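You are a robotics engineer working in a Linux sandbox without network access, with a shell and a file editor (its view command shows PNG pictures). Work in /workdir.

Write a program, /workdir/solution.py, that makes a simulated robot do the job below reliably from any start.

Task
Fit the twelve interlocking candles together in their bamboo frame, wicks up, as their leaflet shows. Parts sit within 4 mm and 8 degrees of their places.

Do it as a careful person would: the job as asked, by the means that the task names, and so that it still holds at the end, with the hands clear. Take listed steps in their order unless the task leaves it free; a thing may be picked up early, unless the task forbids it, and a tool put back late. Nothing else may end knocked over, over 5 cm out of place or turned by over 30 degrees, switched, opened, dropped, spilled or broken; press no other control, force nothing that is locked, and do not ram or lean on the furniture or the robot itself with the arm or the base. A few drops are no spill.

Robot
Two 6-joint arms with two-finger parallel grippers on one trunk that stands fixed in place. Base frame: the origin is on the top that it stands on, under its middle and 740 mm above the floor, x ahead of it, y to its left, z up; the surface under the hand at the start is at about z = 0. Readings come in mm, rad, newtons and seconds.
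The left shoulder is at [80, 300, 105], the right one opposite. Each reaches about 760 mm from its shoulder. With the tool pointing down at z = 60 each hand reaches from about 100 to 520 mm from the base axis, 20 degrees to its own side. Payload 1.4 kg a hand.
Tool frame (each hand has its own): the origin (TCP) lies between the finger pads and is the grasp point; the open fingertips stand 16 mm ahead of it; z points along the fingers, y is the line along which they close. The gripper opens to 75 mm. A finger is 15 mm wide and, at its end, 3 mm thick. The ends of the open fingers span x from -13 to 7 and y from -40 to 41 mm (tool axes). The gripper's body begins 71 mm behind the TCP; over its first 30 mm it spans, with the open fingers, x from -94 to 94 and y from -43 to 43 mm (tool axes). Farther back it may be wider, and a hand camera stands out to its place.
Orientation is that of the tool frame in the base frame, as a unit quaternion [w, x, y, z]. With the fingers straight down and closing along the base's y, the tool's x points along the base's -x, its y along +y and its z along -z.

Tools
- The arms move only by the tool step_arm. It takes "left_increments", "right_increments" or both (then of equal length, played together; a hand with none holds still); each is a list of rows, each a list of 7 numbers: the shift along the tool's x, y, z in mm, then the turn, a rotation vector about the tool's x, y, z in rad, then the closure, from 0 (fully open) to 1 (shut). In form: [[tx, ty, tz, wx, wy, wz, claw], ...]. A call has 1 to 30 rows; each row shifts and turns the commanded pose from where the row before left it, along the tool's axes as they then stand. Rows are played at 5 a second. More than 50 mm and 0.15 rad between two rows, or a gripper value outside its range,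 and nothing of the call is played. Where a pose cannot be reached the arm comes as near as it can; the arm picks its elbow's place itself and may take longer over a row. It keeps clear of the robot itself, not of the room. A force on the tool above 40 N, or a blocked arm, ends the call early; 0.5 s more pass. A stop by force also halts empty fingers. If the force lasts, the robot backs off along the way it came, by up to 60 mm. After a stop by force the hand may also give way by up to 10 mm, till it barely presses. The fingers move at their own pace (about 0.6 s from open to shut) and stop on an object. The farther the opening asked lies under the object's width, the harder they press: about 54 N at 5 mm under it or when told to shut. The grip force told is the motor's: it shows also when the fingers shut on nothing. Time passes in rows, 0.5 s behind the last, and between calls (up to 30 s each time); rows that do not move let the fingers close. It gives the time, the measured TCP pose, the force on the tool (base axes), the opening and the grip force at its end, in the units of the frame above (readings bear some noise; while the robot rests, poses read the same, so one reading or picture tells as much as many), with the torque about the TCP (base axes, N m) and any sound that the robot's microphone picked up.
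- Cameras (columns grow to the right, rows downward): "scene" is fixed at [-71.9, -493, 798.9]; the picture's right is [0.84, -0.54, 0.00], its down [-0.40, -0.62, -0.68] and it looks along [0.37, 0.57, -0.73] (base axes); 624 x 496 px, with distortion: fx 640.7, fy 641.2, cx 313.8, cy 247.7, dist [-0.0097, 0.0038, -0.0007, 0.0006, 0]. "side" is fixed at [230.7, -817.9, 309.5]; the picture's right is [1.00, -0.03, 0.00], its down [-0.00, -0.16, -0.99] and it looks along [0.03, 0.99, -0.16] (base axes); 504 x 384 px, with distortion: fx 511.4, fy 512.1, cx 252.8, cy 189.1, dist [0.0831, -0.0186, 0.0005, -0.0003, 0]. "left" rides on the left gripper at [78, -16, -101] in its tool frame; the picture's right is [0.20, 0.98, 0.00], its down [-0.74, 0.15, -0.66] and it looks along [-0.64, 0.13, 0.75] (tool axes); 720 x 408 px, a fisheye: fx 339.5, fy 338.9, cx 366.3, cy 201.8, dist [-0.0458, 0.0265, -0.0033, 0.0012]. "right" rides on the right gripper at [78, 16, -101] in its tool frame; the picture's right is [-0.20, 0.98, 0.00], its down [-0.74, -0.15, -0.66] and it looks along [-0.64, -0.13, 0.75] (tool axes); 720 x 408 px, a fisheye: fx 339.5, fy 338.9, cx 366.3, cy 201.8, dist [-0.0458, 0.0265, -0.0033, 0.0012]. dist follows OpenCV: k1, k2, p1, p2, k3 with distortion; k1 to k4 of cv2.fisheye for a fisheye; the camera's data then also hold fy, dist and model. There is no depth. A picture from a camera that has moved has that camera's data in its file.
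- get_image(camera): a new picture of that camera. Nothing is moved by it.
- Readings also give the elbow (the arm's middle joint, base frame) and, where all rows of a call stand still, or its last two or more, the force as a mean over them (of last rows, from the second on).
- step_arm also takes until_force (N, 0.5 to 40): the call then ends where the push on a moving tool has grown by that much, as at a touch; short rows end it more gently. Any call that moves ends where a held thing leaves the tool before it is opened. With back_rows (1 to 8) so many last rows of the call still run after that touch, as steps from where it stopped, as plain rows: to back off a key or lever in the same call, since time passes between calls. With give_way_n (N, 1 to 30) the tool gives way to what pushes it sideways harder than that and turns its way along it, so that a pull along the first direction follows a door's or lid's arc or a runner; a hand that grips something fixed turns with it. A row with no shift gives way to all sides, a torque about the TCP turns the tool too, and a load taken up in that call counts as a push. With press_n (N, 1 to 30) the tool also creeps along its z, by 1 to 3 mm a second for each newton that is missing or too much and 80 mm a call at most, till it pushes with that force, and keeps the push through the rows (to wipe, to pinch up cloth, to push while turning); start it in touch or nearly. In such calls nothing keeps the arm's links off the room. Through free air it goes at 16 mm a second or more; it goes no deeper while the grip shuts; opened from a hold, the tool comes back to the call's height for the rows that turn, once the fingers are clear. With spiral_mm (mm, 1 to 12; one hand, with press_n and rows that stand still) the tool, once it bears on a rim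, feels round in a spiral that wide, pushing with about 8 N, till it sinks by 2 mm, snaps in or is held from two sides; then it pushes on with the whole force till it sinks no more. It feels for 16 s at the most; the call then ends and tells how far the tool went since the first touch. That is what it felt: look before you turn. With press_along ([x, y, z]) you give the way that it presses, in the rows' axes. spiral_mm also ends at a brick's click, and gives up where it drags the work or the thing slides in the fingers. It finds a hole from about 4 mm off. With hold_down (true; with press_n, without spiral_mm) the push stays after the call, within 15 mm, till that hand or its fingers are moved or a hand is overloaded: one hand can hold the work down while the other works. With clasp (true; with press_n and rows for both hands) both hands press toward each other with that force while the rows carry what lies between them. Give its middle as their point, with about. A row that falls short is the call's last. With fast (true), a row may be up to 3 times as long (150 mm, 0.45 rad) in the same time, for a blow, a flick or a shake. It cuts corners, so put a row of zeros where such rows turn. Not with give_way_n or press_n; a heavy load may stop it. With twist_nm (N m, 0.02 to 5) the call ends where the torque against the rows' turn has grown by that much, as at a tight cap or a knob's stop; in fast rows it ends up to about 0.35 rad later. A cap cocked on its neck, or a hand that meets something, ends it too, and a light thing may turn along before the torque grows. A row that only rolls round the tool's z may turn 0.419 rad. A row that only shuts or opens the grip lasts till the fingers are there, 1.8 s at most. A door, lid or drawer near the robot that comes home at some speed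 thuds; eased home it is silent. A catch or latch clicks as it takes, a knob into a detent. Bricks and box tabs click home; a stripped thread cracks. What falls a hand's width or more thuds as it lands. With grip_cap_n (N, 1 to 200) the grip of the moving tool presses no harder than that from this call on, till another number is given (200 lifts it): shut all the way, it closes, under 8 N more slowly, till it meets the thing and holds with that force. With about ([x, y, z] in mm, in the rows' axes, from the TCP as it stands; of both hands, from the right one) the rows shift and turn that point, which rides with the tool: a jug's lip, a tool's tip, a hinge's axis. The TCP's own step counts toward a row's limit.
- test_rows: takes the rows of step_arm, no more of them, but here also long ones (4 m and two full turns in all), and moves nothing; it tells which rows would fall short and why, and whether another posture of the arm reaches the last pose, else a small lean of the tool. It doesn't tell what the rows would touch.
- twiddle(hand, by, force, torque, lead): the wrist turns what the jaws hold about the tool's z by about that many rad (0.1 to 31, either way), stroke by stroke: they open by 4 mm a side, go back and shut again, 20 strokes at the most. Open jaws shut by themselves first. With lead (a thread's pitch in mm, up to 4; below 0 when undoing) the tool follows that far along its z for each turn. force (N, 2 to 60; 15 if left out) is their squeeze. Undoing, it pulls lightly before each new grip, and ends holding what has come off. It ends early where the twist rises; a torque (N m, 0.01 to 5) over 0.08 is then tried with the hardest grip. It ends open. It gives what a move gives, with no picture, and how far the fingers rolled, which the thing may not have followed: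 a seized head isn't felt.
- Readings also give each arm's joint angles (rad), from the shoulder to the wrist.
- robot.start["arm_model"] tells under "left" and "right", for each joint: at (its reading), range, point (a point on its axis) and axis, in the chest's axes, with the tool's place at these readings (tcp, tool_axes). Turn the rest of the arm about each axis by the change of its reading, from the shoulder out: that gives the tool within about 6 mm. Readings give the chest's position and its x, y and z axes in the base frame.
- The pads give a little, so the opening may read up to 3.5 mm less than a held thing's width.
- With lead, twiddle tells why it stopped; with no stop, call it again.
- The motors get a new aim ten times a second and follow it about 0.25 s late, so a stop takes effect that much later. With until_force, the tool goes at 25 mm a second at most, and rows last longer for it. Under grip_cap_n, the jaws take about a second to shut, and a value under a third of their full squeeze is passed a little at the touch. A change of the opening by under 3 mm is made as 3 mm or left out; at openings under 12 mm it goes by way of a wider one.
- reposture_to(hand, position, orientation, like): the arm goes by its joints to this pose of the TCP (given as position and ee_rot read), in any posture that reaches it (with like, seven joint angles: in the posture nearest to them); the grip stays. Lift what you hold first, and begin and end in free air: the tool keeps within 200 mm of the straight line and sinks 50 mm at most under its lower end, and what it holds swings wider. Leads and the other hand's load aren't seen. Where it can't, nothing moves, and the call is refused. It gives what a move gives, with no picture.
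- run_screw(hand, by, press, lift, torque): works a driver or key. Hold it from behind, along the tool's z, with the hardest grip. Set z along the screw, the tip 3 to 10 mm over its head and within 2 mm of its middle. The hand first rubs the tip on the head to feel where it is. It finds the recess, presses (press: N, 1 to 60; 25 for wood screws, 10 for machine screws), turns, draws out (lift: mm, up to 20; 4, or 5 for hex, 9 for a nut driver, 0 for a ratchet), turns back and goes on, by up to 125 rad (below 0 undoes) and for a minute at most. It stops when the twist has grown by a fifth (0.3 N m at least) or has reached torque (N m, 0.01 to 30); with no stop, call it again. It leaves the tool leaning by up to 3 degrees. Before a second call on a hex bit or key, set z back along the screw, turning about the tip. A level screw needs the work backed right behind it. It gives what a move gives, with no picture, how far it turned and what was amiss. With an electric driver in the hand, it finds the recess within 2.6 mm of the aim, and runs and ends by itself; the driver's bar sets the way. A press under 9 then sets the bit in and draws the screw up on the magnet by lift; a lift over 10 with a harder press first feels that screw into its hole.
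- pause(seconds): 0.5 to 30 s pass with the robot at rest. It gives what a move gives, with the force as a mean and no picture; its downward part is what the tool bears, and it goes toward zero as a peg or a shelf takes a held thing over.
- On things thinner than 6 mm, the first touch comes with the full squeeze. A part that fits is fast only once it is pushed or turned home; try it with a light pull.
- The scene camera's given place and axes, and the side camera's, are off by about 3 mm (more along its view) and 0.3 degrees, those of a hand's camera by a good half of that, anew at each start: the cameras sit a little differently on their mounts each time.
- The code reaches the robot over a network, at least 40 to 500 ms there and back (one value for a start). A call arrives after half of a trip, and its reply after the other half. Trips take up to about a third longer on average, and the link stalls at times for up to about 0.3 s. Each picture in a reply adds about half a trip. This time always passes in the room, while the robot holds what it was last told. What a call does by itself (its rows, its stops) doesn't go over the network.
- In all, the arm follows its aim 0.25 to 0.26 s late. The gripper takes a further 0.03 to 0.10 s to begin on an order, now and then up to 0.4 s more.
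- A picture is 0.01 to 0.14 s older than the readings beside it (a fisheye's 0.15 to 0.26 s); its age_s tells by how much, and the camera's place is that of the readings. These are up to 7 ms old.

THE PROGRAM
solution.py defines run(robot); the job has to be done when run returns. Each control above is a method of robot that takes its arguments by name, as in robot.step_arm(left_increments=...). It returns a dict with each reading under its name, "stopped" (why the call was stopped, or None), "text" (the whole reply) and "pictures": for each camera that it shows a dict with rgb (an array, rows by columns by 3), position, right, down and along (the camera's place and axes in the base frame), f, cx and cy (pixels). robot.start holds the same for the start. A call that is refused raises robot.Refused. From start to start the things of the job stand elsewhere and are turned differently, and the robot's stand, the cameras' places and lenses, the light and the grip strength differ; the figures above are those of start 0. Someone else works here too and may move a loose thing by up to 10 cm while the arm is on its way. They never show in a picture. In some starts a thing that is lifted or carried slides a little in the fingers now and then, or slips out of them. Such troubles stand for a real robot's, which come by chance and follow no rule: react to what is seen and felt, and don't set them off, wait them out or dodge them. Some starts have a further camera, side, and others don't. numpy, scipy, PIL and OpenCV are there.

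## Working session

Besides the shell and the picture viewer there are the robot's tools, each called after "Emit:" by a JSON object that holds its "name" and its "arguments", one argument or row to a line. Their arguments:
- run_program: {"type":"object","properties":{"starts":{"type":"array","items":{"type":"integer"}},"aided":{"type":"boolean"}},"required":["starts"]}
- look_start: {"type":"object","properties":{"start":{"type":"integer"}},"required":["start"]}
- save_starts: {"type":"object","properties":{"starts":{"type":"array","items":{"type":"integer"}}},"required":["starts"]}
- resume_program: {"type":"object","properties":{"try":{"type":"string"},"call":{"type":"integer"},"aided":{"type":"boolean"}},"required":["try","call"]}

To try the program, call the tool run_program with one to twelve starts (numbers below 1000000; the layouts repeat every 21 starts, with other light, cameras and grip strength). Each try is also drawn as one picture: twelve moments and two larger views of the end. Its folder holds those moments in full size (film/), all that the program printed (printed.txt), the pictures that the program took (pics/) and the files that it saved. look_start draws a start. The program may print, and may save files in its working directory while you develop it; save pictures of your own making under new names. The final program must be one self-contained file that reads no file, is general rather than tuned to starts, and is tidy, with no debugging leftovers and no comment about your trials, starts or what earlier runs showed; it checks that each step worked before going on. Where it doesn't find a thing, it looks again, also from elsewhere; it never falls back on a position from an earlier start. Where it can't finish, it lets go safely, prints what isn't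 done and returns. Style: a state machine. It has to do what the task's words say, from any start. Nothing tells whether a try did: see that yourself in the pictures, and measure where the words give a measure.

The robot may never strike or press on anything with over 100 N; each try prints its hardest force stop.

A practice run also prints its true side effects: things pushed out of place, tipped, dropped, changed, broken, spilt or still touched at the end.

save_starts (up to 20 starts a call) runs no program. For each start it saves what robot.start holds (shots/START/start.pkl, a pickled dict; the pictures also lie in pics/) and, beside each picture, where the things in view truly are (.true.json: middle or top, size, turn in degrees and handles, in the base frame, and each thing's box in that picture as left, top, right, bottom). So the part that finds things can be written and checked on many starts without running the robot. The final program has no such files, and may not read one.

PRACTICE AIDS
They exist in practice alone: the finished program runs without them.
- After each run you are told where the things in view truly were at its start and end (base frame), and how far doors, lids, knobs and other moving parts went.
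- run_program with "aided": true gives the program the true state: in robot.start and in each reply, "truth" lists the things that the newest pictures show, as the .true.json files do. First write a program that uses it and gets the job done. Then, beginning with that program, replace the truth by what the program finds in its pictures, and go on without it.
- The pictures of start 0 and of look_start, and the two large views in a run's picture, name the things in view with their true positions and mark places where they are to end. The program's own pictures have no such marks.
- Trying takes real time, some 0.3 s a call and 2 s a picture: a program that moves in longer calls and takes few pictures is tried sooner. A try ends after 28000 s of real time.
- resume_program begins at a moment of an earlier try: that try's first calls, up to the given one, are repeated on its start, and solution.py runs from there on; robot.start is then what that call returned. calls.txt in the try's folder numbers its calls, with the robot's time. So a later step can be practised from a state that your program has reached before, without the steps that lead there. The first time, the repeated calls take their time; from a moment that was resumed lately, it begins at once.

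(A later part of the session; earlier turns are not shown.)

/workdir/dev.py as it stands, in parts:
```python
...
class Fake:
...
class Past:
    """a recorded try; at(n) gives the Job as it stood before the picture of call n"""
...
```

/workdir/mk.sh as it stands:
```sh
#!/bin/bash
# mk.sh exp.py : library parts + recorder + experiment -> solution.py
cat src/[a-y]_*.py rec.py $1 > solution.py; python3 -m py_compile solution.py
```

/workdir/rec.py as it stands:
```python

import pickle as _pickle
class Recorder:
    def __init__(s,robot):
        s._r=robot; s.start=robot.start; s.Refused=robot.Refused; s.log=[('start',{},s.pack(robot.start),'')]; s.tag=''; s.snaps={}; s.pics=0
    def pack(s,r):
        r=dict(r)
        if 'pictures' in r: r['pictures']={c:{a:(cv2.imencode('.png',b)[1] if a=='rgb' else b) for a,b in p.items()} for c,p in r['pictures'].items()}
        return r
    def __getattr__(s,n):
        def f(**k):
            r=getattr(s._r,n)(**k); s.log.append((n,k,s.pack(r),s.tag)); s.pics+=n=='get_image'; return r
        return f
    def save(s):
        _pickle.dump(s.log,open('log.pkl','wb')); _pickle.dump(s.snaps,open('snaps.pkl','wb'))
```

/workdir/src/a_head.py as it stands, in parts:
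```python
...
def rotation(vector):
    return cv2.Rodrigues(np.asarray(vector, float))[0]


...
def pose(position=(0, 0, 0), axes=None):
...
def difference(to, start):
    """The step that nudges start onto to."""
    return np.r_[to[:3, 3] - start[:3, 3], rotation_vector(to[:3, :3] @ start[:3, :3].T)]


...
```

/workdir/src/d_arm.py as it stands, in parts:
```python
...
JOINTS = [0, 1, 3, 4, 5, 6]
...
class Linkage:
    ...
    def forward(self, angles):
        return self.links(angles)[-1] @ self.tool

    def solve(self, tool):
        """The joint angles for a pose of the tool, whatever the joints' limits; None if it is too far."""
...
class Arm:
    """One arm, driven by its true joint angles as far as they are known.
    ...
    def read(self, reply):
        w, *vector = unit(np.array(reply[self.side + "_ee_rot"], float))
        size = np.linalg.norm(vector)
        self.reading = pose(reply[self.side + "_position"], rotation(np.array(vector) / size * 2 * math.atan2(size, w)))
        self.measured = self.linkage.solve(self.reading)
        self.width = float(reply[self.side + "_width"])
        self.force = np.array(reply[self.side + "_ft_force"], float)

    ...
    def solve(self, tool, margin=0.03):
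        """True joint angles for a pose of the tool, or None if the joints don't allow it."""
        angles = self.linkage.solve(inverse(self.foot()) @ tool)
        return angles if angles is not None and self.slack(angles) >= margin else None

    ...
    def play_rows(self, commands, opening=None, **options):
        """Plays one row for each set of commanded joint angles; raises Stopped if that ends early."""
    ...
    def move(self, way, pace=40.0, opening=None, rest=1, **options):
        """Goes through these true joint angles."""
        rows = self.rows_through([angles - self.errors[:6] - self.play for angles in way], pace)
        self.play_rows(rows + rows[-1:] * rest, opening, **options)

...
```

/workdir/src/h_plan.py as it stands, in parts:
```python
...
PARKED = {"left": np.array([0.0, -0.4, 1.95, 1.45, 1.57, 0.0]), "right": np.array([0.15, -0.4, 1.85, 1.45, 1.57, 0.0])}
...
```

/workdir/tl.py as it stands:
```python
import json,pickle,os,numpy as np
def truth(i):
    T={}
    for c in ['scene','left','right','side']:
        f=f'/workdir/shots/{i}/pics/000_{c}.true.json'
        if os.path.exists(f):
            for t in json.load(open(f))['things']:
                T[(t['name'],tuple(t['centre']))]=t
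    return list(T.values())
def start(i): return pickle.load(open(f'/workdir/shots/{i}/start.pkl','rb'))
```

View /workdir/v/a.png

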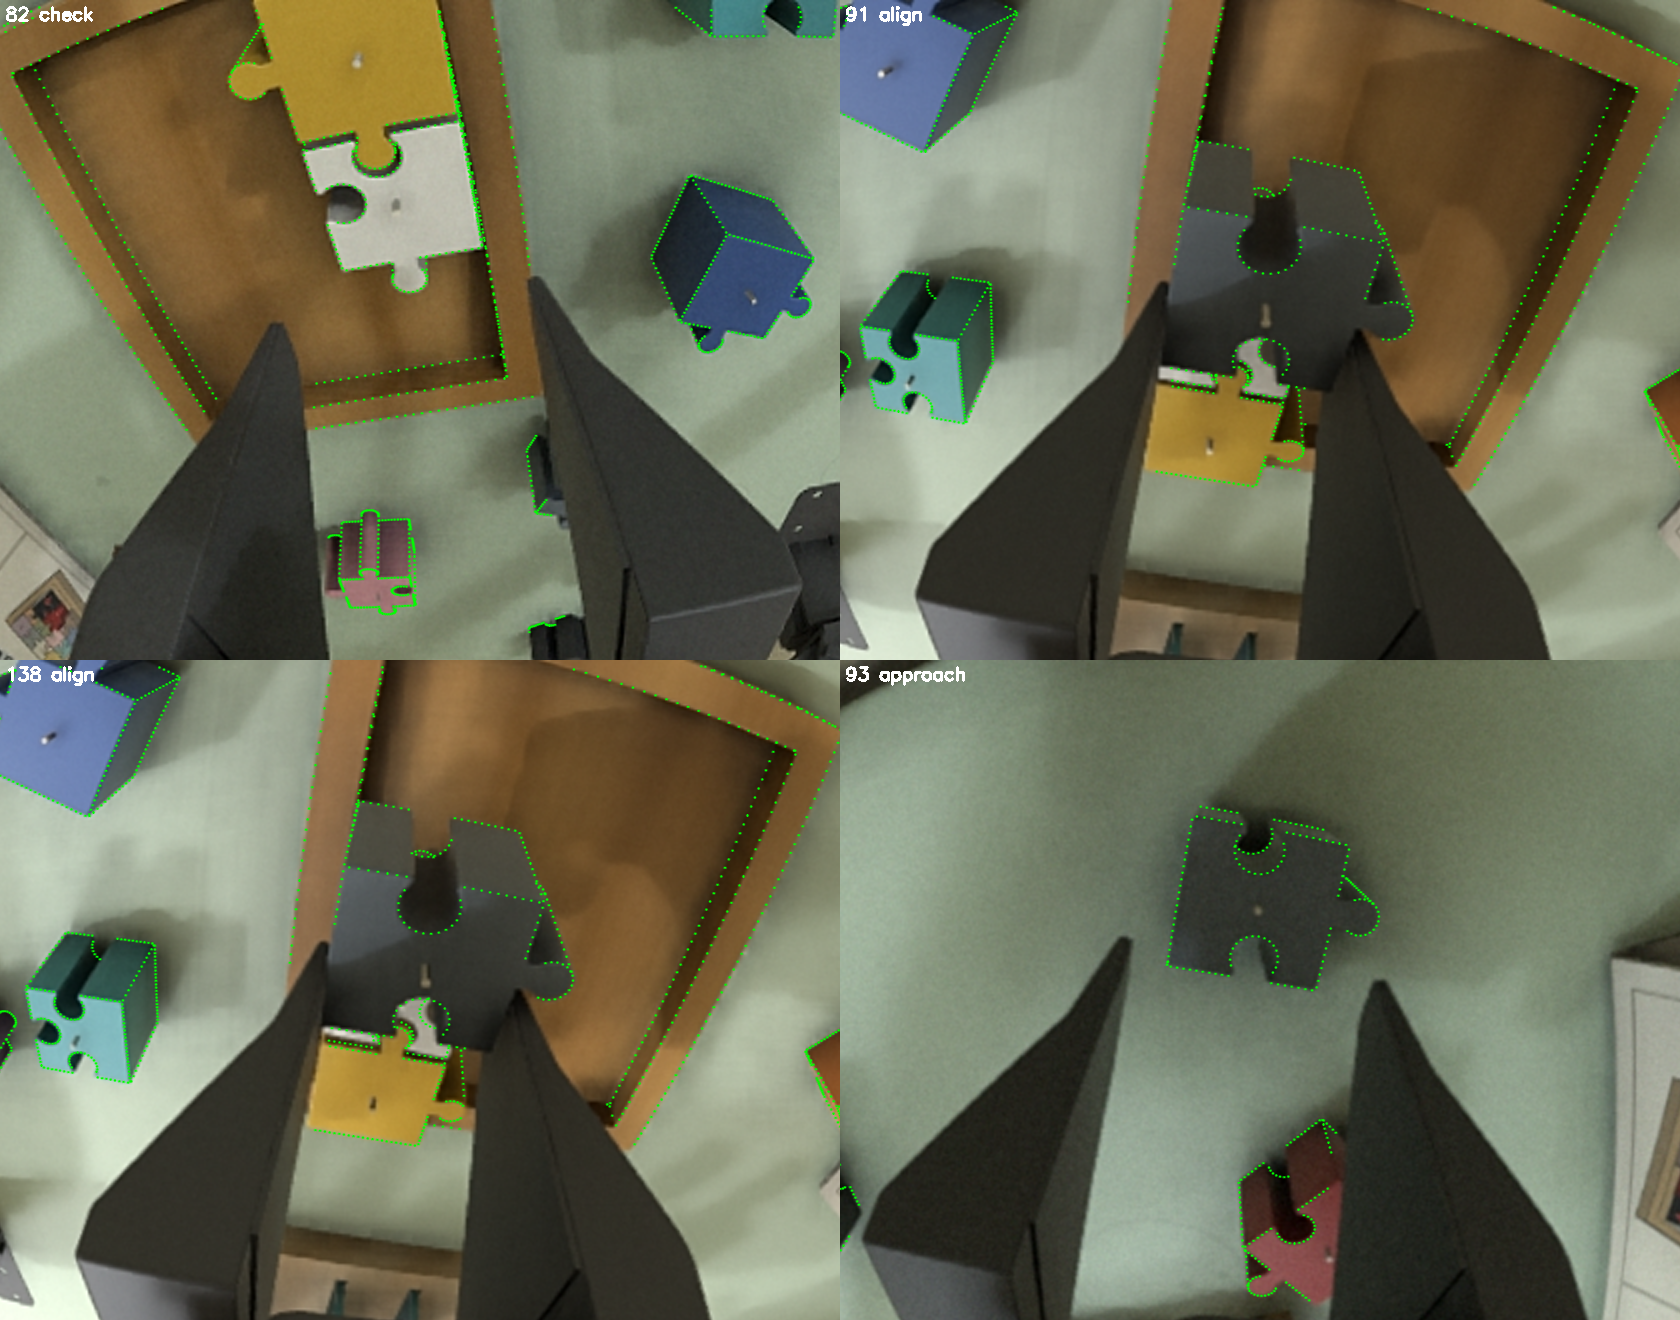

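```bash
cd /workdir && sed -n 86,110p runs/009_start0/printed.txt | cut -c1-200; cat > t17.py <<'E'
from dev import *
P=Past(sys.argv[1]); a,b=int(sys.argv[2]),int(sys.argv[3]); s=P.start; AR={c:Arm(Fake(s),c) for c in ('left','right')}
cmd={c:A.linkage.forward(A.measured) for c,A in AR.items()}
for i,(n,k,r,t) in enumerate(P.L):
    for c,A in AR.items():
        for row in k.get(c+'_increments',[]): cmd[c]=cmd[c]@pose(row[:3],rotation(row[3:6]))
        if c+'_increments' in k:
            A.read(r); q=A.linkage.solve(cmd[c])
            if a<=i<=b: print(i,t,c,len(k[c+'_increments']),'cmd',(q*1000).round(0),'lag',((q-A.measured)*1000).round(1),'dx',difference(cmd[c],A.reading)[:3].round(1),round(r['clock'],1))
E
python3 t17.py 009_start2 56 90; python3 t17.py 009_start1 330 356
```

```text
[92|24|40]      settle 1 [ 0.1   0.31 -0.47]
[93|25|41]    look yel pur tea ora blu fra shift [-0.2  0.1  0.4] hold change [ 0.01  0.08 -0.01] [-0.07  0.01 -0.09] off [ 0.08  0.33 38.5 ] [-0.04 -0.09  0.01] seat [-0.15  1.05 -0.5 ]
[93|25|41] align -> insert 
[94|25|41]      rise -12.9 [  0.75   0.31 -13.19] F [ 0.3 -0.4  0.7]
[95|25|41]      rise -24.8 [  0.25   1.86 -19.74] F [ 0.9 -1.8  9.8]
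[96|25|41]      rise 38.1 [ 1.36 -2.08 32.21] F [ 0.4  1.6 -1.8]
[97|25|41]      settle 1 [1.12 0.04 0.02]
[98|25|41]      settle 1 [0.18 0.53 1.58]
[99|25|41]      settle 1 [-0.55 -0.34 -0.6 ]
[100|25|41]      settle 1 [-0.36 -0.25 -0.35]
[100|25|41] insert -> align width 34.3
[101|26|42]    look yel pur tea ora blu fra shift [-0.1 -0.1 -0.1] hold change [-0.12  0.14  0.14] [-0.15 -0.07  0.03] off [-0.21 -0.53 38.04] [ 0.03 -0.14 -0.5 ] seat [-0.15  1.2   0.  ]
[102|26|42]      settle 1 [ 0.54 -0.77  0.3 ]
[103|26|42]      settle 1 [0.41 0.52 0.17]
[104|26|42]      settle 1 [-0.03 -0.36 -0.64]
[105|27|43]    look yel pur tea ora blu fra shift [-0.2  0.1 -0. ] hold change [ 0.03 -0.06  0.  ] [0.09 0.07 0.02] off [-0.37 -0.22 37.95] [0.16 0.   0.59] seat [ 0.   1.2 -0.5]
[106|27|43]      settle 1 [-0.17  0.17  0.11]
[107|28|43]    look yel pur tea ora blu fra shift [ 0.   0.1 -0.4] hold change [ 0.02 -0.03 -0.02] [0.06 0.01 0.04] off [-0.07  0.44 38.4 ] [ 0.2   0.15 -0.58] seat [-0.15  1.2   0.  ]
[108|28|44]      settle 1 [-0.59 -0.4   0.91]
[109|28|44]      settle 1 [ 0.24 -0.9  -0.65]
[110|28|44]      settle 1 [ 0.09  0.6  -0.03]
[111|28|44]      settle 1 [ 0.12 -0.    0.12]
[112|29|44]    look yel pur tea ora blu fra shift [-0.2 -0.2  0.2] hold change [-0.07  0.11  0.09] [-0.21 -0.03 -0.1 ] off [ 0.06 -0.18 38.87] [ 0.09 -0.23  0.06] seat [-0.15  1.2   0.  ]
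[112|29|44] align -> insert 
[113|29|44]      rise -13.3 [ 0.26  1.17 -7.01] F [ 1.  -1.7 14.7]
56 align right 6 cmd [1019.  906.  667. 1231. 2041. 1006.] lag [ 2.9 -5.3 13.5 -2.8  7.3 13.5] dx [-1.1 -0.6 -0.9] 141.0
57 align right 6 cmd [1020.  892.  694. 1218. 2043. 1008.] lag [  2.5  -2.6  13.6 -12.8  10.1  11.8] dx [ 0.6  0.9 -1.6] 142.8
58 align right 6 cmd [1020.  889.  702. 1207. 2046. 1007.] lag [ 2.7 -0.7 -1.1 -2.8  8.7 10.3] dx [0.5 1.2 1.2] 144.7
59 align right 6 cmd [1020.  890.  694. 1211. 2046. 1006.] lag [  0.4  -6.9  15.4 -13.3   7.9   5.4] dx [ 1.2 -0.  -0. ] 146.6
61 align right 6 cmd [1020.  887.  701. 1206. 2047.  999.] lag [  2.1  14.8 -32.9  16.    9.6   8.1] dx [1.4 1.8 2. ] 149.0
62 align right 6 cmd [1021.  901.  670. 1225. 2048. 1000.] lag [ 0.3  2.6  4.6 -9.5  7.   6.5] dx [ 1.6  0.9 -1.9] 150.9
63 align right 6 cmd [1020.  896.  687. 1213. 2046.  999.] lag [  1.6   8.4 -10.9   3.2   9.6  12. ] dx [ 1.2  1.  -0.7] 152.7
64 align right 6 cmd [1020.  899.  681. 1218. 2048. 1003.] lag [ -0.7  -8.   28.7 -23.1   7.4   9.9] dx [ 1.6 -0.1 -2.9] 154.6
66 align right 6 cmd [1019.  901.  684. 1219. 2050. 1014.] lag [-0.4 -6.4 13.8 -7.6  5.1  8.2] dx [ 0.6 -0.8 -0.2] 157.0
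67 align right 6 cmd [1019.  899.  681. 1225. 2048. 1013.] lag [ -1.4 -11.9  27.  -16.3   4.2   3.3] dx [ 0.8 -1.3 -1. ] 158.8
68 align right 6 cmd [1018.  894.  690. 1220. 2047. 1009.] lag [  1.8  -6.4  10.9 -11.4   9.8   7.2] dx [1.  0.6 1. ] 160.7
69 align right 6 cmd [1020.  897.  681. 1222. 2050. 1011.] lag [  0.6  -8.4  21.2 -14.2   9.2  10.7] dx [ 0.8 -0.5 -0.9] 162.8
71 align right 6 cmd [1019.  891.  696. 1215. 2048. 1011.] lag [-0.2  0.4  2.7 -3.8  9.1 13.3] dx [ 1.6 -0.  -0.4] 165.2
72 align right 6 cmd [1018.  897.  684. 1222. 2048. 1014.] lag [ 1.2  2.9 -9.1 -0.9  6.9  8.4] dx [1.4 1.6 1.6] 167.1
73 align right 6 cmd [1019.  900.  673. 1226. 2047. 1011.] lag [ -0.1   0.6   9.8 -13.1   5.    3.5] dx [ 1.4  0.8 -2.3] 168.9
74 align right 6 cmd [1018.  900.  682. 1219. 2045. 1007.] lag [ 5.8  0.7 -2.5 -4.4 11.1 13.8] dx [-0.2  2.6  1.1] 170.8
76 align right 6 cmd [1024.  892.  687. 1213. 2050. 1010.] lag [ 0.8  4.7 -0.5 -1.8  3.1  7.8] dx [ 0.3  0.7 -2. ] 173.2
77 align right 6 cmd [1022.  895.  687. 1216. 2046. 1007.] lag [  1.2  -1.2  14.2 -13.8   8.9  10.4] dx [ 1.1  0.6 -2.5] 175.1
78 align right 6 cmd [1021.  892.  697. 1209. 2049. 1008.] lag [ -1.4   6.1 -15.7   3.7   6.4   5.1] dx [2.4 0.8 1.7] 176.9
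79 align right 6 cmd [1019.  896.  679. 1219. 2048. 1005.] lag [  0.4  13.7 -28.5  10.3   5.7   6.6] dx [1.9 1.9 1.3] 178.8
81 align right 6 cmd [1018.  899.  672. 1221. 2044. 1000.] lag [  1.3  18.2 -21.3   4.7   6.9   5.2] dx [ 1.7  2.1 -2.8] 181.2
82 align right 6 cmd [1019.  904.  673. 1219. 2044.  999.] lag [ 1.8  3.7  4.9 -8.4  9.5  6.3] dx [ 1.1  0.8 -2.5] 183.1
83 align right 6 cmd [1020.  895.  691. 1210. 2046. 1000.] lag [  1.   -1.   16.2 -16.6   7.9   9.8] dx [ 1.2  0.8 -3.1] 184.9
84 align right 6 cmd [1019.  889.  705. 1201. 2046. 1002.] lag [ 1.7  4.7  1.7 -5.9  9.3  9.7] dx [ 1.   0.9 -2.2] 186.8
85 insert right 5 cmd [1019.  873.  785. 1138. 2046. 1003.] lag [ -0.   -4.5   5.2 -10.3   8.3   7.8] dx [1.9 0.8 1.7] 188.5
86 insert right 3 cmd [1020.  867.  823. 1105. 2046. 1003.] lag [  1.   -6.7   9.9 -12.5   7.8   6.9] dx [1.2 0.8 1.4] 189.8
87 insert right 2 cmd [1020.  867.  823. 1105. 2046. 1003.] lag [ 1.5  4.8 -7.5  3.7  6.5  5.9] dx [ 0.5  0.5 -0.1] 191.0
88 insert right 5 cmd [1019.  912.  621. 1262. 2046. 1002.] lag [  2.3  14.3 -19.2  16.4   5.3   5.3] dx [-0.6 -0.1 -2.3] 192.7
89 check right 6 cmd [1018.  901.  644. 1238. 2049. 1006.] lag [ 5.1 -1.8  0.6 -1.  10.7 10. ] dx [-0.7  1.1  1.2] 194.5
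331 align left 6 cmd [  644.   462.  1395.  1294.  1559. -1571.] lag [  2.4  10.9 -22.9  15.9   3.8   3.3] dx [ 1.2 -1.3  1.9] 757.4
332 align left 6 cmd [  639.   463.  1390.  1301.  1557. -1575.] lag [  6.1  12.1 -20.9  12.3   3.8   6.4] dx [ 0.7 -2.6  1. ] 759.6
333 align left 6 cmd [  641.   465.  1390.  1300.  1556. -1574.] lag [ 12.2   7.3 -14.8   6.9  11.8  16.7] dx [-0.2 -3.2  1.5] 761.7
334 align left 6 cmd [  645.   462.  1395.  1296.  1561. -1566.] lag [  6.9   7.  -16.1   5.6   5.7   7.9] dx [ 1.  -2.9  1.7] 763.8
336 align left 6 cmd [  646.   471.  1383.  1308.  1567. -1572.] lag [  9.2  12.1 -25.4  13.6   3.7  10. ] dx [ 0.6 -4.1  2.1] 767.0
337 align left 6 cmd [  647.   474.  1376.  1313.  1564. -1571.] lag [  7.3  11.3 -27.6  14.    5.9   7.5] dx [ 1.6 -3.5  3. ] 769.1
338 align left 6 cmd [  646.   475.  1374.  1315.  1565. -1573.] lag [  9.3  13.4 -21.    8.5   8.5  11.7] dx [ 1.  -3.5  0.7] 771.2
340 align left 6 cmd [  643.   460.  1399.  1284.  1558. -1558.] lag [  7.2  10.9 -16.6   9.1   6.3  12.1] dx [ 0.2 -2.4  0.4] 774.4
341 align left 6 cmd [  642.   459.  1403.  1283.  1557. -1557.] lag [  4.9  12.  -20.3   7.6   4.4   9.3] dx [ 1.7 -2.7  0.9] 776.5
342 align left 6 cmd [  640.   460.  1401.  1282.  1556. -1559.] lag [  6.4  11.8 -22.3   8.4   5.5  11. ] dx [ 1.7 -3.2  1.5] 778.7
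343 align left 6 cmd [  641.   459.  1400.  1282.  1556. -1558.] lag [  9.2   6.2 -14.4   6.1   6.7  11.4] dx [ 0.1 -3.1  1.6] 780.8
345 align left 6 cmd [  644.   471.  1382.  1306.  1560. -1567.] lag [ 10.5  16.9 -28.6  14.1   5.9  14.3] dx [ 0.9 -4.5  1.2] 784.0
346 align left 6 cmd [  646.   478.  1373.  1311.  1560. -1564.] lag [  8.9  13.6 -28.7  11.7   5.6  11.6] dx [ 1.8 -4.4  2.4] 786.2
347 align left 6 cmd [  645.   477.  1373.  1311.  1559. -1566.] lag [  9.3  12.5 -21.5   6.8   6.2  11.4] dx [ 1.2 -4.1  1. ] 788.3
348 align left 6 cmd [  645.   476.  1376.  1308.  1560. -1566.] lag [  6.7  12.4 -27.3  12.5   7.4  10.9] dx [ 2.  -3.2  2.6] 790.4
350 align left 6 cmd [  642.   483.  1361.  1326.  1558. -1573.] lag [  9.5  10.  -16.3   2.6   6.3  11.9] dx [ 1.  -4.   0.6] 793.6
351 align left 6 cmd [  643.   482.  1367.  1320.  1557. -1573.] lag [ 10.4  12.1 -25.4  12.4   5.8  12. ] dx [ 0.7 -4.3  2.1] 795.7
352 align left 6 cmd [  644.   483.  1363.  1325.  1557. -1572.] lag [ 10.2  13.1 -21.   11.    9.   15.4] dx [ 0.3 -3.2  0.8] 797.9
353 align left 6 cmd [  644.   484.  1365.  1325.  1559. -1570.] lag [  6.   16.1 -33.4  19.4   2.2   6.3] dx [ 1.6 -3.6  2.5] 800.0
354 insert left 4 cmd [  645.   487.  1405.  1281.  1559. -1570.] lag [  5.4  14.7 -27.1  14.5   2.3   5.8] dx [ 1.5 -3.3  1.4] 801.8
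355 insert left 4 cmd [  645.   493.  1443.  1237.  1559. -1569.] lag [  2.6   8.5 -13.3   6.1  -0.3   2.9] dx [ 0.8 -1.9  0.1] 803.6
356 insert left 2 cmd [  645.   493.  1443.  1237.  1559. -1569.] lag [  5.2   8.1 -14.5   6.7   1.4   5.6] dx [ 0.5 -2.6  0.6] 805.1
```

```bash
cd /workdir && cat > e3.py <<'E'
def run(robot):
    robot=Recorder(robot)
    try:
        AR={c:Arm(robot,c) for c in PARKED}
        for c,A in AR.items(): A.move([PARKED[c]],opening=0)
        RU=Arm.RUN_UP
        for c,q in (('right',(1.019,.89,.62,1.28,2.046,1.0)),('left',(.645,.46,1.33,1.36,1.56,-1.57))):
            A=AR[c]; q=np.array(q); A.move([q-(0,.3,0,0,0,0),q])
            for tag,ru,shares in (('A',RU,(1,1,.6,.3,0,0)),('B',RU,(1,1,.6,.35,.2,.1,.04,0,0)),('C',abs(RU),(1,1,.6,.3,0,0)),('D',RU*1.8,(1,1,.6,.35,.15,0,0))):
                robot.tag=c+tag
                for i in range(7): A.play_rows([q-s*ru for s in shares])
                robot.tag=c+tag+'wait'; A.play_rows([q]*3)
            for rep in range(2):
                robot.tag=c+'step'; A.play_rows([q-s*RU for s in (1,1,.6,.3,0,0)])
                for i in range(1,7): A.play_rows([q+i*.1*RU]*2)
            A.move([q-(0,.3,0,0,0,0),PARKED[c]])
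    finally: robot.save()
E
./mk.sh e3.py
```

```text
(no output)
```

Emit:
{"name": "run_program", "arguments": {
  "starts": [1,2],
  "aided": true
}}

```text
start 1: the program ran to its end; ended at 206 s after 98 calls; force stops 0; side effects: none; picture: runs/010_start1/film.png
truly, at the start (base frame, mm): bamboo candle frame middle [378.0, 168.0, 13.0], turned -37.0 degrees; yellow interlocking candle middle [178.0, 349.0, 17.0], turned -130.0 degrees; white interlocking candle middle [437.0, -34.0, 17.0], turned 9.0 degrees; grey interlocking candle middle [495.0, 408.0, 17.0], turned 89.0 degrees; purple interlocking candle middle [146.0, 147.0, 17.0], turned 120.0 degrees; teal interlocking candle middle [259.0, 15.0, 17.0], turned -106.0 degrees; pink interlocking candle middle [416.0, 377.0, 17.0], turned -14.0 degrees; green interlocking candle middle [283.0, 337.0, 17.0], turned -41.0 degrees; orange interlocking candle middle [231.0, 237.0, 17.0], turned -8.0 degrees; blue interlocking candle middle [10.0, 92.0, 17.0], turned -177.0 degrees; brown interlocking candle middle [326.0, -10.0, 17.0], turned -99.0 degrees; red interlocking candle middle [174.0, 248.0, 17.0], turned -98.0 degrees; black interlocking candle middle [351.0, 425.0, 17.0], turned 1.0 degrees; wick pin middle [415.0, -242.0, 64.0], turned 90.0 degrees; corner post middle [390.0, -190.0, 55.0], turned -90.0 degrees; corner post middle [440.0, -190.0, 55.0], turned -90.0 degrees
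truly, at the end (base frame, mm): bamboo candle frame middle [378.0, 168.0, 13.0], turned -37.0 degrees; yellow interlocking candle middle [178.0, 349.0, 17.0], turned -130.0 degrees; white interlocking candle middle [437.0, -34.0, 17.0], turned 9.0 degrees; grey interlocking candle middle [495.0, 408.0, 17.0], turned 89.0 degrees; purple interlocking candle middle [146.0, 147.0, 17.0], turned 120.0 degrees; teal interlocking candle middle [259.0, 15.0, 17.0], turned -106.0 degrees; pink interlocking candle middle [416.0, 377.0, 17.0], turned -14.0 degrees; green interlocking candle middle [283.0, 337.0, 17.0], turned -41.0 degrees; orange interlocking candle middle [231.0, 237.0, 17.0], turned -8.0 degrees; blue interlocking candle middle [10.0, 92.0, 17.0], turned -177.0 degrees; brown interlocking candle middle [326.0, -10.0, 17.0], turned -99.0 degrees; red interlocking candle middle [174.0, 248.0, 17.0], turned -98.0 degrees; black interlocking candle middle [351.0, 425.0, 17.0], turned 1.0 degrees; smooth mould wall middle [226.0, -165.0, 48.0], turned -90.0 degrees; smooth mould wall middle [264.0, -165.0, 48.0], turned -90.0 degrees; fluted mould wall middle [302.0, -165.0, 48.0], turned -90.0 degrees

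start 2: the program ran to its end; ended at 180 s after 98 calls; force stops 0; side effects: none; picture: runs/010_start2/film.png
truly, at the start (base frame, mm): bamboo candle frame middle [331.0, 105.0, 13.0], turned -92.0 degrees; yellow interlocking candle middle [148.0, 39.0, 17.0], turned -40.0 degrees; white interlocking candle middle [482.0, -111.0, 17.0], turned -46.0 degrees; grey interlocking candle middle [433.0, 341.0, 17.0], turned 63.0 degrees; purple interlocking candle middle [268.0, -24.0, 17.0], turned -169.0 degrees; teal interlocking candle middle [389.0, -77.0, 17.0], turned 154.0 degrees; pink interlocking candle middle [129.0, 140.0, 17.0], turned -79.0 degrees; green interlocking candle middle [449.0, 87.0, 17.0], turned -109.0 degrees; orange interlocking candle middle [563.0, -184.0, 17.0], turned 46.0 degrees; blue interlocking candle middle [144.0, -147.0, 17.0], turned -170.0 degrees; brown interlocking candle middle [380.0, -144.0, 17.0], turned 168.0 degrees; red interlocking candle middle [422.0, 242.0, 17.0], turned 26.0 degrees; black interlocking candle middle [240.0, 287.0, 17.0], turned 173.0 degrees; corner post middle [390.0, -290.0, 55.0], turned -90.0 degrees; corner post middle [440.0, -290.0, 55.0], turned -90.0 degrees; corner post middle [390.0, -240.0, 55.0], turned -90.0 degrees
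truly, at the end (base frame, mm): bamboo candle frame middle [331.0, 105.0, 13.0], turned -92.0 degrees; yellow interlocking candle middle [148.0, 39.0, 17.0], turned -40.0 degrees; white interlocking candle middle [482.0, -111.0, 17.0], turned -46.0 degrees; grey interlocking candle middle [433.0, 341.0, 17.0], turned 63.0 degrees; purple interlocking candle middle [268.0, -24.0, 17.0], turned -169.0 degrees; teal interlocking candle middle [389.0, -77.0, 17.0], turned 154.0 degrees; pink interlocking candle middle [129.0, 140.0, 17.0], turned -79.0 degrees; green interlocking candle middle [449.0, 87.0, 17.0], turned -109.0 degrees; orange interlocking candle middle [563.0, -184.0, 17.0], turned 46.0 degrees; blue interlocking candle middle [144.0, -147.0, 17.0], turned -170.0 degrees; brown interlocking candle middle [380.0, -144.0, 17.0], turned 168.0 degrees; red interlocking candle middle [422.0, 242.0, 17.0], turned 26.0 degrees; black interlocking candle middle [240.0, 287.0, 17.0], turned 173.0 degrees; smooth mould wall middle [226.0, -265.0, 48.0], turned -90.0 degrees; smooth mould wall middle [264.0, -265.0, 48.0], turned -90.0 degrees; fluted mould wall middle [302.0, -265.0, 48.0], turned -90.0 degrees
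```

```bash
cd /workdir && cat > t18.py <<'E'
from dev import *
for run in sys.argv[1:]:
    P=Past(run); s=P.start; AR={c:Arm(Fake(s),c) for c in ('left','right')}
    cmd={c:A.linkage.forward(A.measured) for c,A in AR.items()}; G=collections.defaultdict(list)
    for i,(n,k,r,t) in enumerate(P.L):
        for c,A in AR.items():
            for row in k.get(c+'_increments',[]): cmd[c]=cmd[c]@pose(row[:3],rotation(row[3:6]))
            if c+'_increments' in k:
                A.read(r); q=A.linkage.solve(cmd[c]); G[t].append(np.r_[difference(A.reading,cmd[c])[:3],1000*(np.array(r[c+'_joint angles'])[JOINTS]-q)])
    for t,v in G.items():
        v=np.array(v)
        if t.endswith('step'): print(t); print(v[:7].round(1))
        elif t.endswith('wait'): print('   wait',(v[0]-last[-1])[:3].round(1))
        elif t: last=v[:7]; print(t,'mean',last.mean(0).round(1),'sd',last.std(0).round(1))
E
python3 t18.py 010_start1 010_start2
```

```text
rightA mean [-0.7  0.2 -0.4 -0.3  0.6 -1.6  0.7 -4.4 -5.9] sd [ 0.4  0.6  1.6  1.   5.2 15.5  9.9  2.3  2.9]
   wait [0.  0.1 0. ]
rightB mean [-1.3 -0.  -0.5  0.6 -2.   3.4  0.3 -4.7 -4. ] sd [0.7 0.5 0.7 0.9 5.3 8.6 5.3 1.9 2.1]
   wait [ 0.   0.1 -0.1]
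rightC mean [ -0.5  -0.3  -0.8  -0.7  -9.7  19.3 -12.4  -4.6  -4. ] sd [ 0.5  0.7  1.1  1.   6.8 15.8  8.9  2.5  2.1]
   wait [-0.1  0.  -0.1]
rightD mean [ -1.3  -1.4  -1.   -1.3 -12.1  23.9  -9.9  -6.   -5.9] sd [ 0.7  0.9  1.1  1.7  9.1 17.5 10.5  1.7  1.8]
   wait [0.  0.  0.1]
rightstep
[[  0.5  -2.1  -0.6  -3.   -7.   14.   -4.   -4.   -9. ]
 [ -0.2  -2.1  -0.9  -4.4  -6.4  12.6  -3.6  -6.4 -10. ]
 [ -0.5  -1.9   0.3  -3.8  -7.8  10.2  -1.2  -8.8 -11. ]
 [ -1.3  -2.5  -2.6  -2.2 -14.2  33.8 -12.8  -4.2  -9. ]
 [ -1.7  -2.4  -2.5  -1.6 -15.6  37.4 -17.4  -6.6 -10. ]
 [ -0.8  -1.9  -0.1  -3.  -16.   28.  -13.   -9.  -13. ]
 [ -0.8  -1.2  -0.1  -1.4 -11.4  19.6 -10.6  -6.4  -9. ]]
leftA mean [-0.1 -0.3  0.1 -2.3  1.1 -3.6  3.1 -6.9 -6.3] sd [0.8 0.5 0.7 2.5 4.1 6.4 4.1 2.7 2. ]
   wait [-0.1  0.  -0.1]
leftB mean [ 0.2 -0.4 -0.1 -3.3 -0.9 -1.3 -0.6 -7.9 -6.3] sd [0.5 0.4 0.5 0.5 2.4 4.3 2.6 1.6 1.3]
   wait [0. 0. 0.]
leftC mean [ 1.3 -1.9  0.9 -0.1 -0.6 -5.1 -3.7 -4.4 -4.3] sd [0.5 0.5 0.6 1.8 2.3 4.5 4.6 1.4 2.1]
   wait [-0.1  0.  -0.1]
leftD mean [-0.4 -0.5  1.3 -2.  -3.4 -3.   3.4 -7.4 -6.1] sd [0.8 0.6 0.8 1.6 4.5 7.3 3.5 0.5 2.2]
   wait [ 0.  -0.1  0. ]
leftstep
[[ -0.4  -0.4   0.6  -1.    1.   -7.    7.   -5.   -4. ]
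 [ -0.8  -0.5   1.1  -0.4  -0.4  -6.4   7.4  -7.4  -6. ]
 [  0.2  -0.4   1.2  -3.8   0.2  -4.8   4.8  -9.8  -9. ]
 [  0.6  -0.2   1.   -3.2  -0.2  -7.2   5.2  -8.2  -8. ]
 [ -0.5  -0.4   0.   -2.6  -1.6   0.4   0.6 -10.6  -8. ]
 [  0.3  -0.1  -0.1  -4.    1.   -3.    3.  -10.   -7. ]
 [  0.1  -0.7   0.5  -4.4   0.6  -5.4   3.4 -12.4  -8. ]]
rightA mean [ -2.1  -0.7  -0.3   1.4 -12.4  23.1  -9.   -5.   -6.1] sd [0.6 0.4 1.3 1.8 3.9 5.4 3.2 3.  1.8]
   wait [0. 0. 0.]
rightB mean [-1.7  0.6  1.1  1.4 -6.4  7.3 -3.7 -6.3 -6.6] sd [0.4 0.7 0.4 1.4 3.5 7.  6.1 2.4 2.7]
   wait [ 0.   0.  -0.1]
rightC mean [-1.6  0.6  0.7  2.  -9.6 15.3 -9.7 -4.9 -6. ] sd [ 0.6  0.8  1.3  1.9  8.4 18.1  9.3  1.7  2.1]
   wait [0.  0.1 0. ]
rightD mean [-1.6 -1.   0.  -0.7 -9.4 15.6 -4.  -8.6 -8.7] sd [ 0.7  0.7  1.2  0.5  5.6 11.   5.8  1.8  2.2]
   wait [0.  0.1 0.2]
rightstep
[[ -2.   -0.6   0.1   0.  -28.   50.  -29.   -6.   -5. ]
 [ -2.7  -1.6  -1.6   0.6 -29.4  58.6 -29.6  -8.4  -8. ]
 [ -1.   -0.8  -0.   -0.8 -25.8  49.2 -29.2  -3.8  -9. ]
 [ -1.6  -0.7  -0.    1.8 -25.2  44.8 -26.8  -6.2 -11. ]
 [ -1.9  -0.8   1.1   0.4 -24.6  42.4 -24.4  -8.6 -12. ]
 [ -0.9  -1.    0.3  -1.  -23.   40.  -24.  -11.  -15. ]
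 [ -0.9  -1.1   1.2   0.6 -11.4  16.6  -5.6  -2.4  -4. ]]
leftA mean [-0.5  0.4  0.1 -2.6 -1.9  1.6  1.  -6.1 -7.3] sd [0.5 0.6 0.7 1.7 4.6 7.1 4.6 1.  3.2]
   wait [ 0.   0.1 -0.1]
leftB mean [ 0.  -0.3  0.4 -1.1  1.  -3.6  2.4 -5.1 -5.7] sd [0.3 0.5 0.9 2.  2.3 3.6 2.9 2.  2.9]
   wait [0. 0. 0.]
leftC mean [ 1.2 -1.4  0.3  0.3 -0.1 -2.  -5.1 -3.1 -5.9] sd [0.7 0.6 0.3 2.1 3.  3.5 2.3 2.4 2.3]
   wait [ 0.   0.  -0.1]
leftD mean [-0.1 -0.3  0.6 -1.9 -0.1 -3.4  3.1 -5.3 -7.1] sd [1.3 0.6 0.8 2.1 5.1 8.2 4.1 1.3 3. ]
   wait [-0.1  0.  -0.1]
leftstep
[[-1.8 -0.6  1.4  1.  -6.   2.   1.  -7.  -4. ]
 [-1.5  0.1  0.5 -0.4 -7.4  7.6 -1.6 -5.4 -2. ]
 [-0.7  0.3  1.2 -1.8 -6.8  5.2 -2.2 -7.8 -5. ]
 [-0.3  0.8  0.7 -1.2 -3.2 -0.2  3.2 -3.2 -8. ]
 [-0.1  0.2  0.8  0.4 -1.6 -0.6  0.6 -2.6 -2. ]
 [-0.7 -0.4 -0.2  1.  -3.   4.  -2.  -5.  -5. ]
 [-0.4 -1.  -0.  -0.4 -4.4  4.6 -3.6 -7.4 -7. ]]
```

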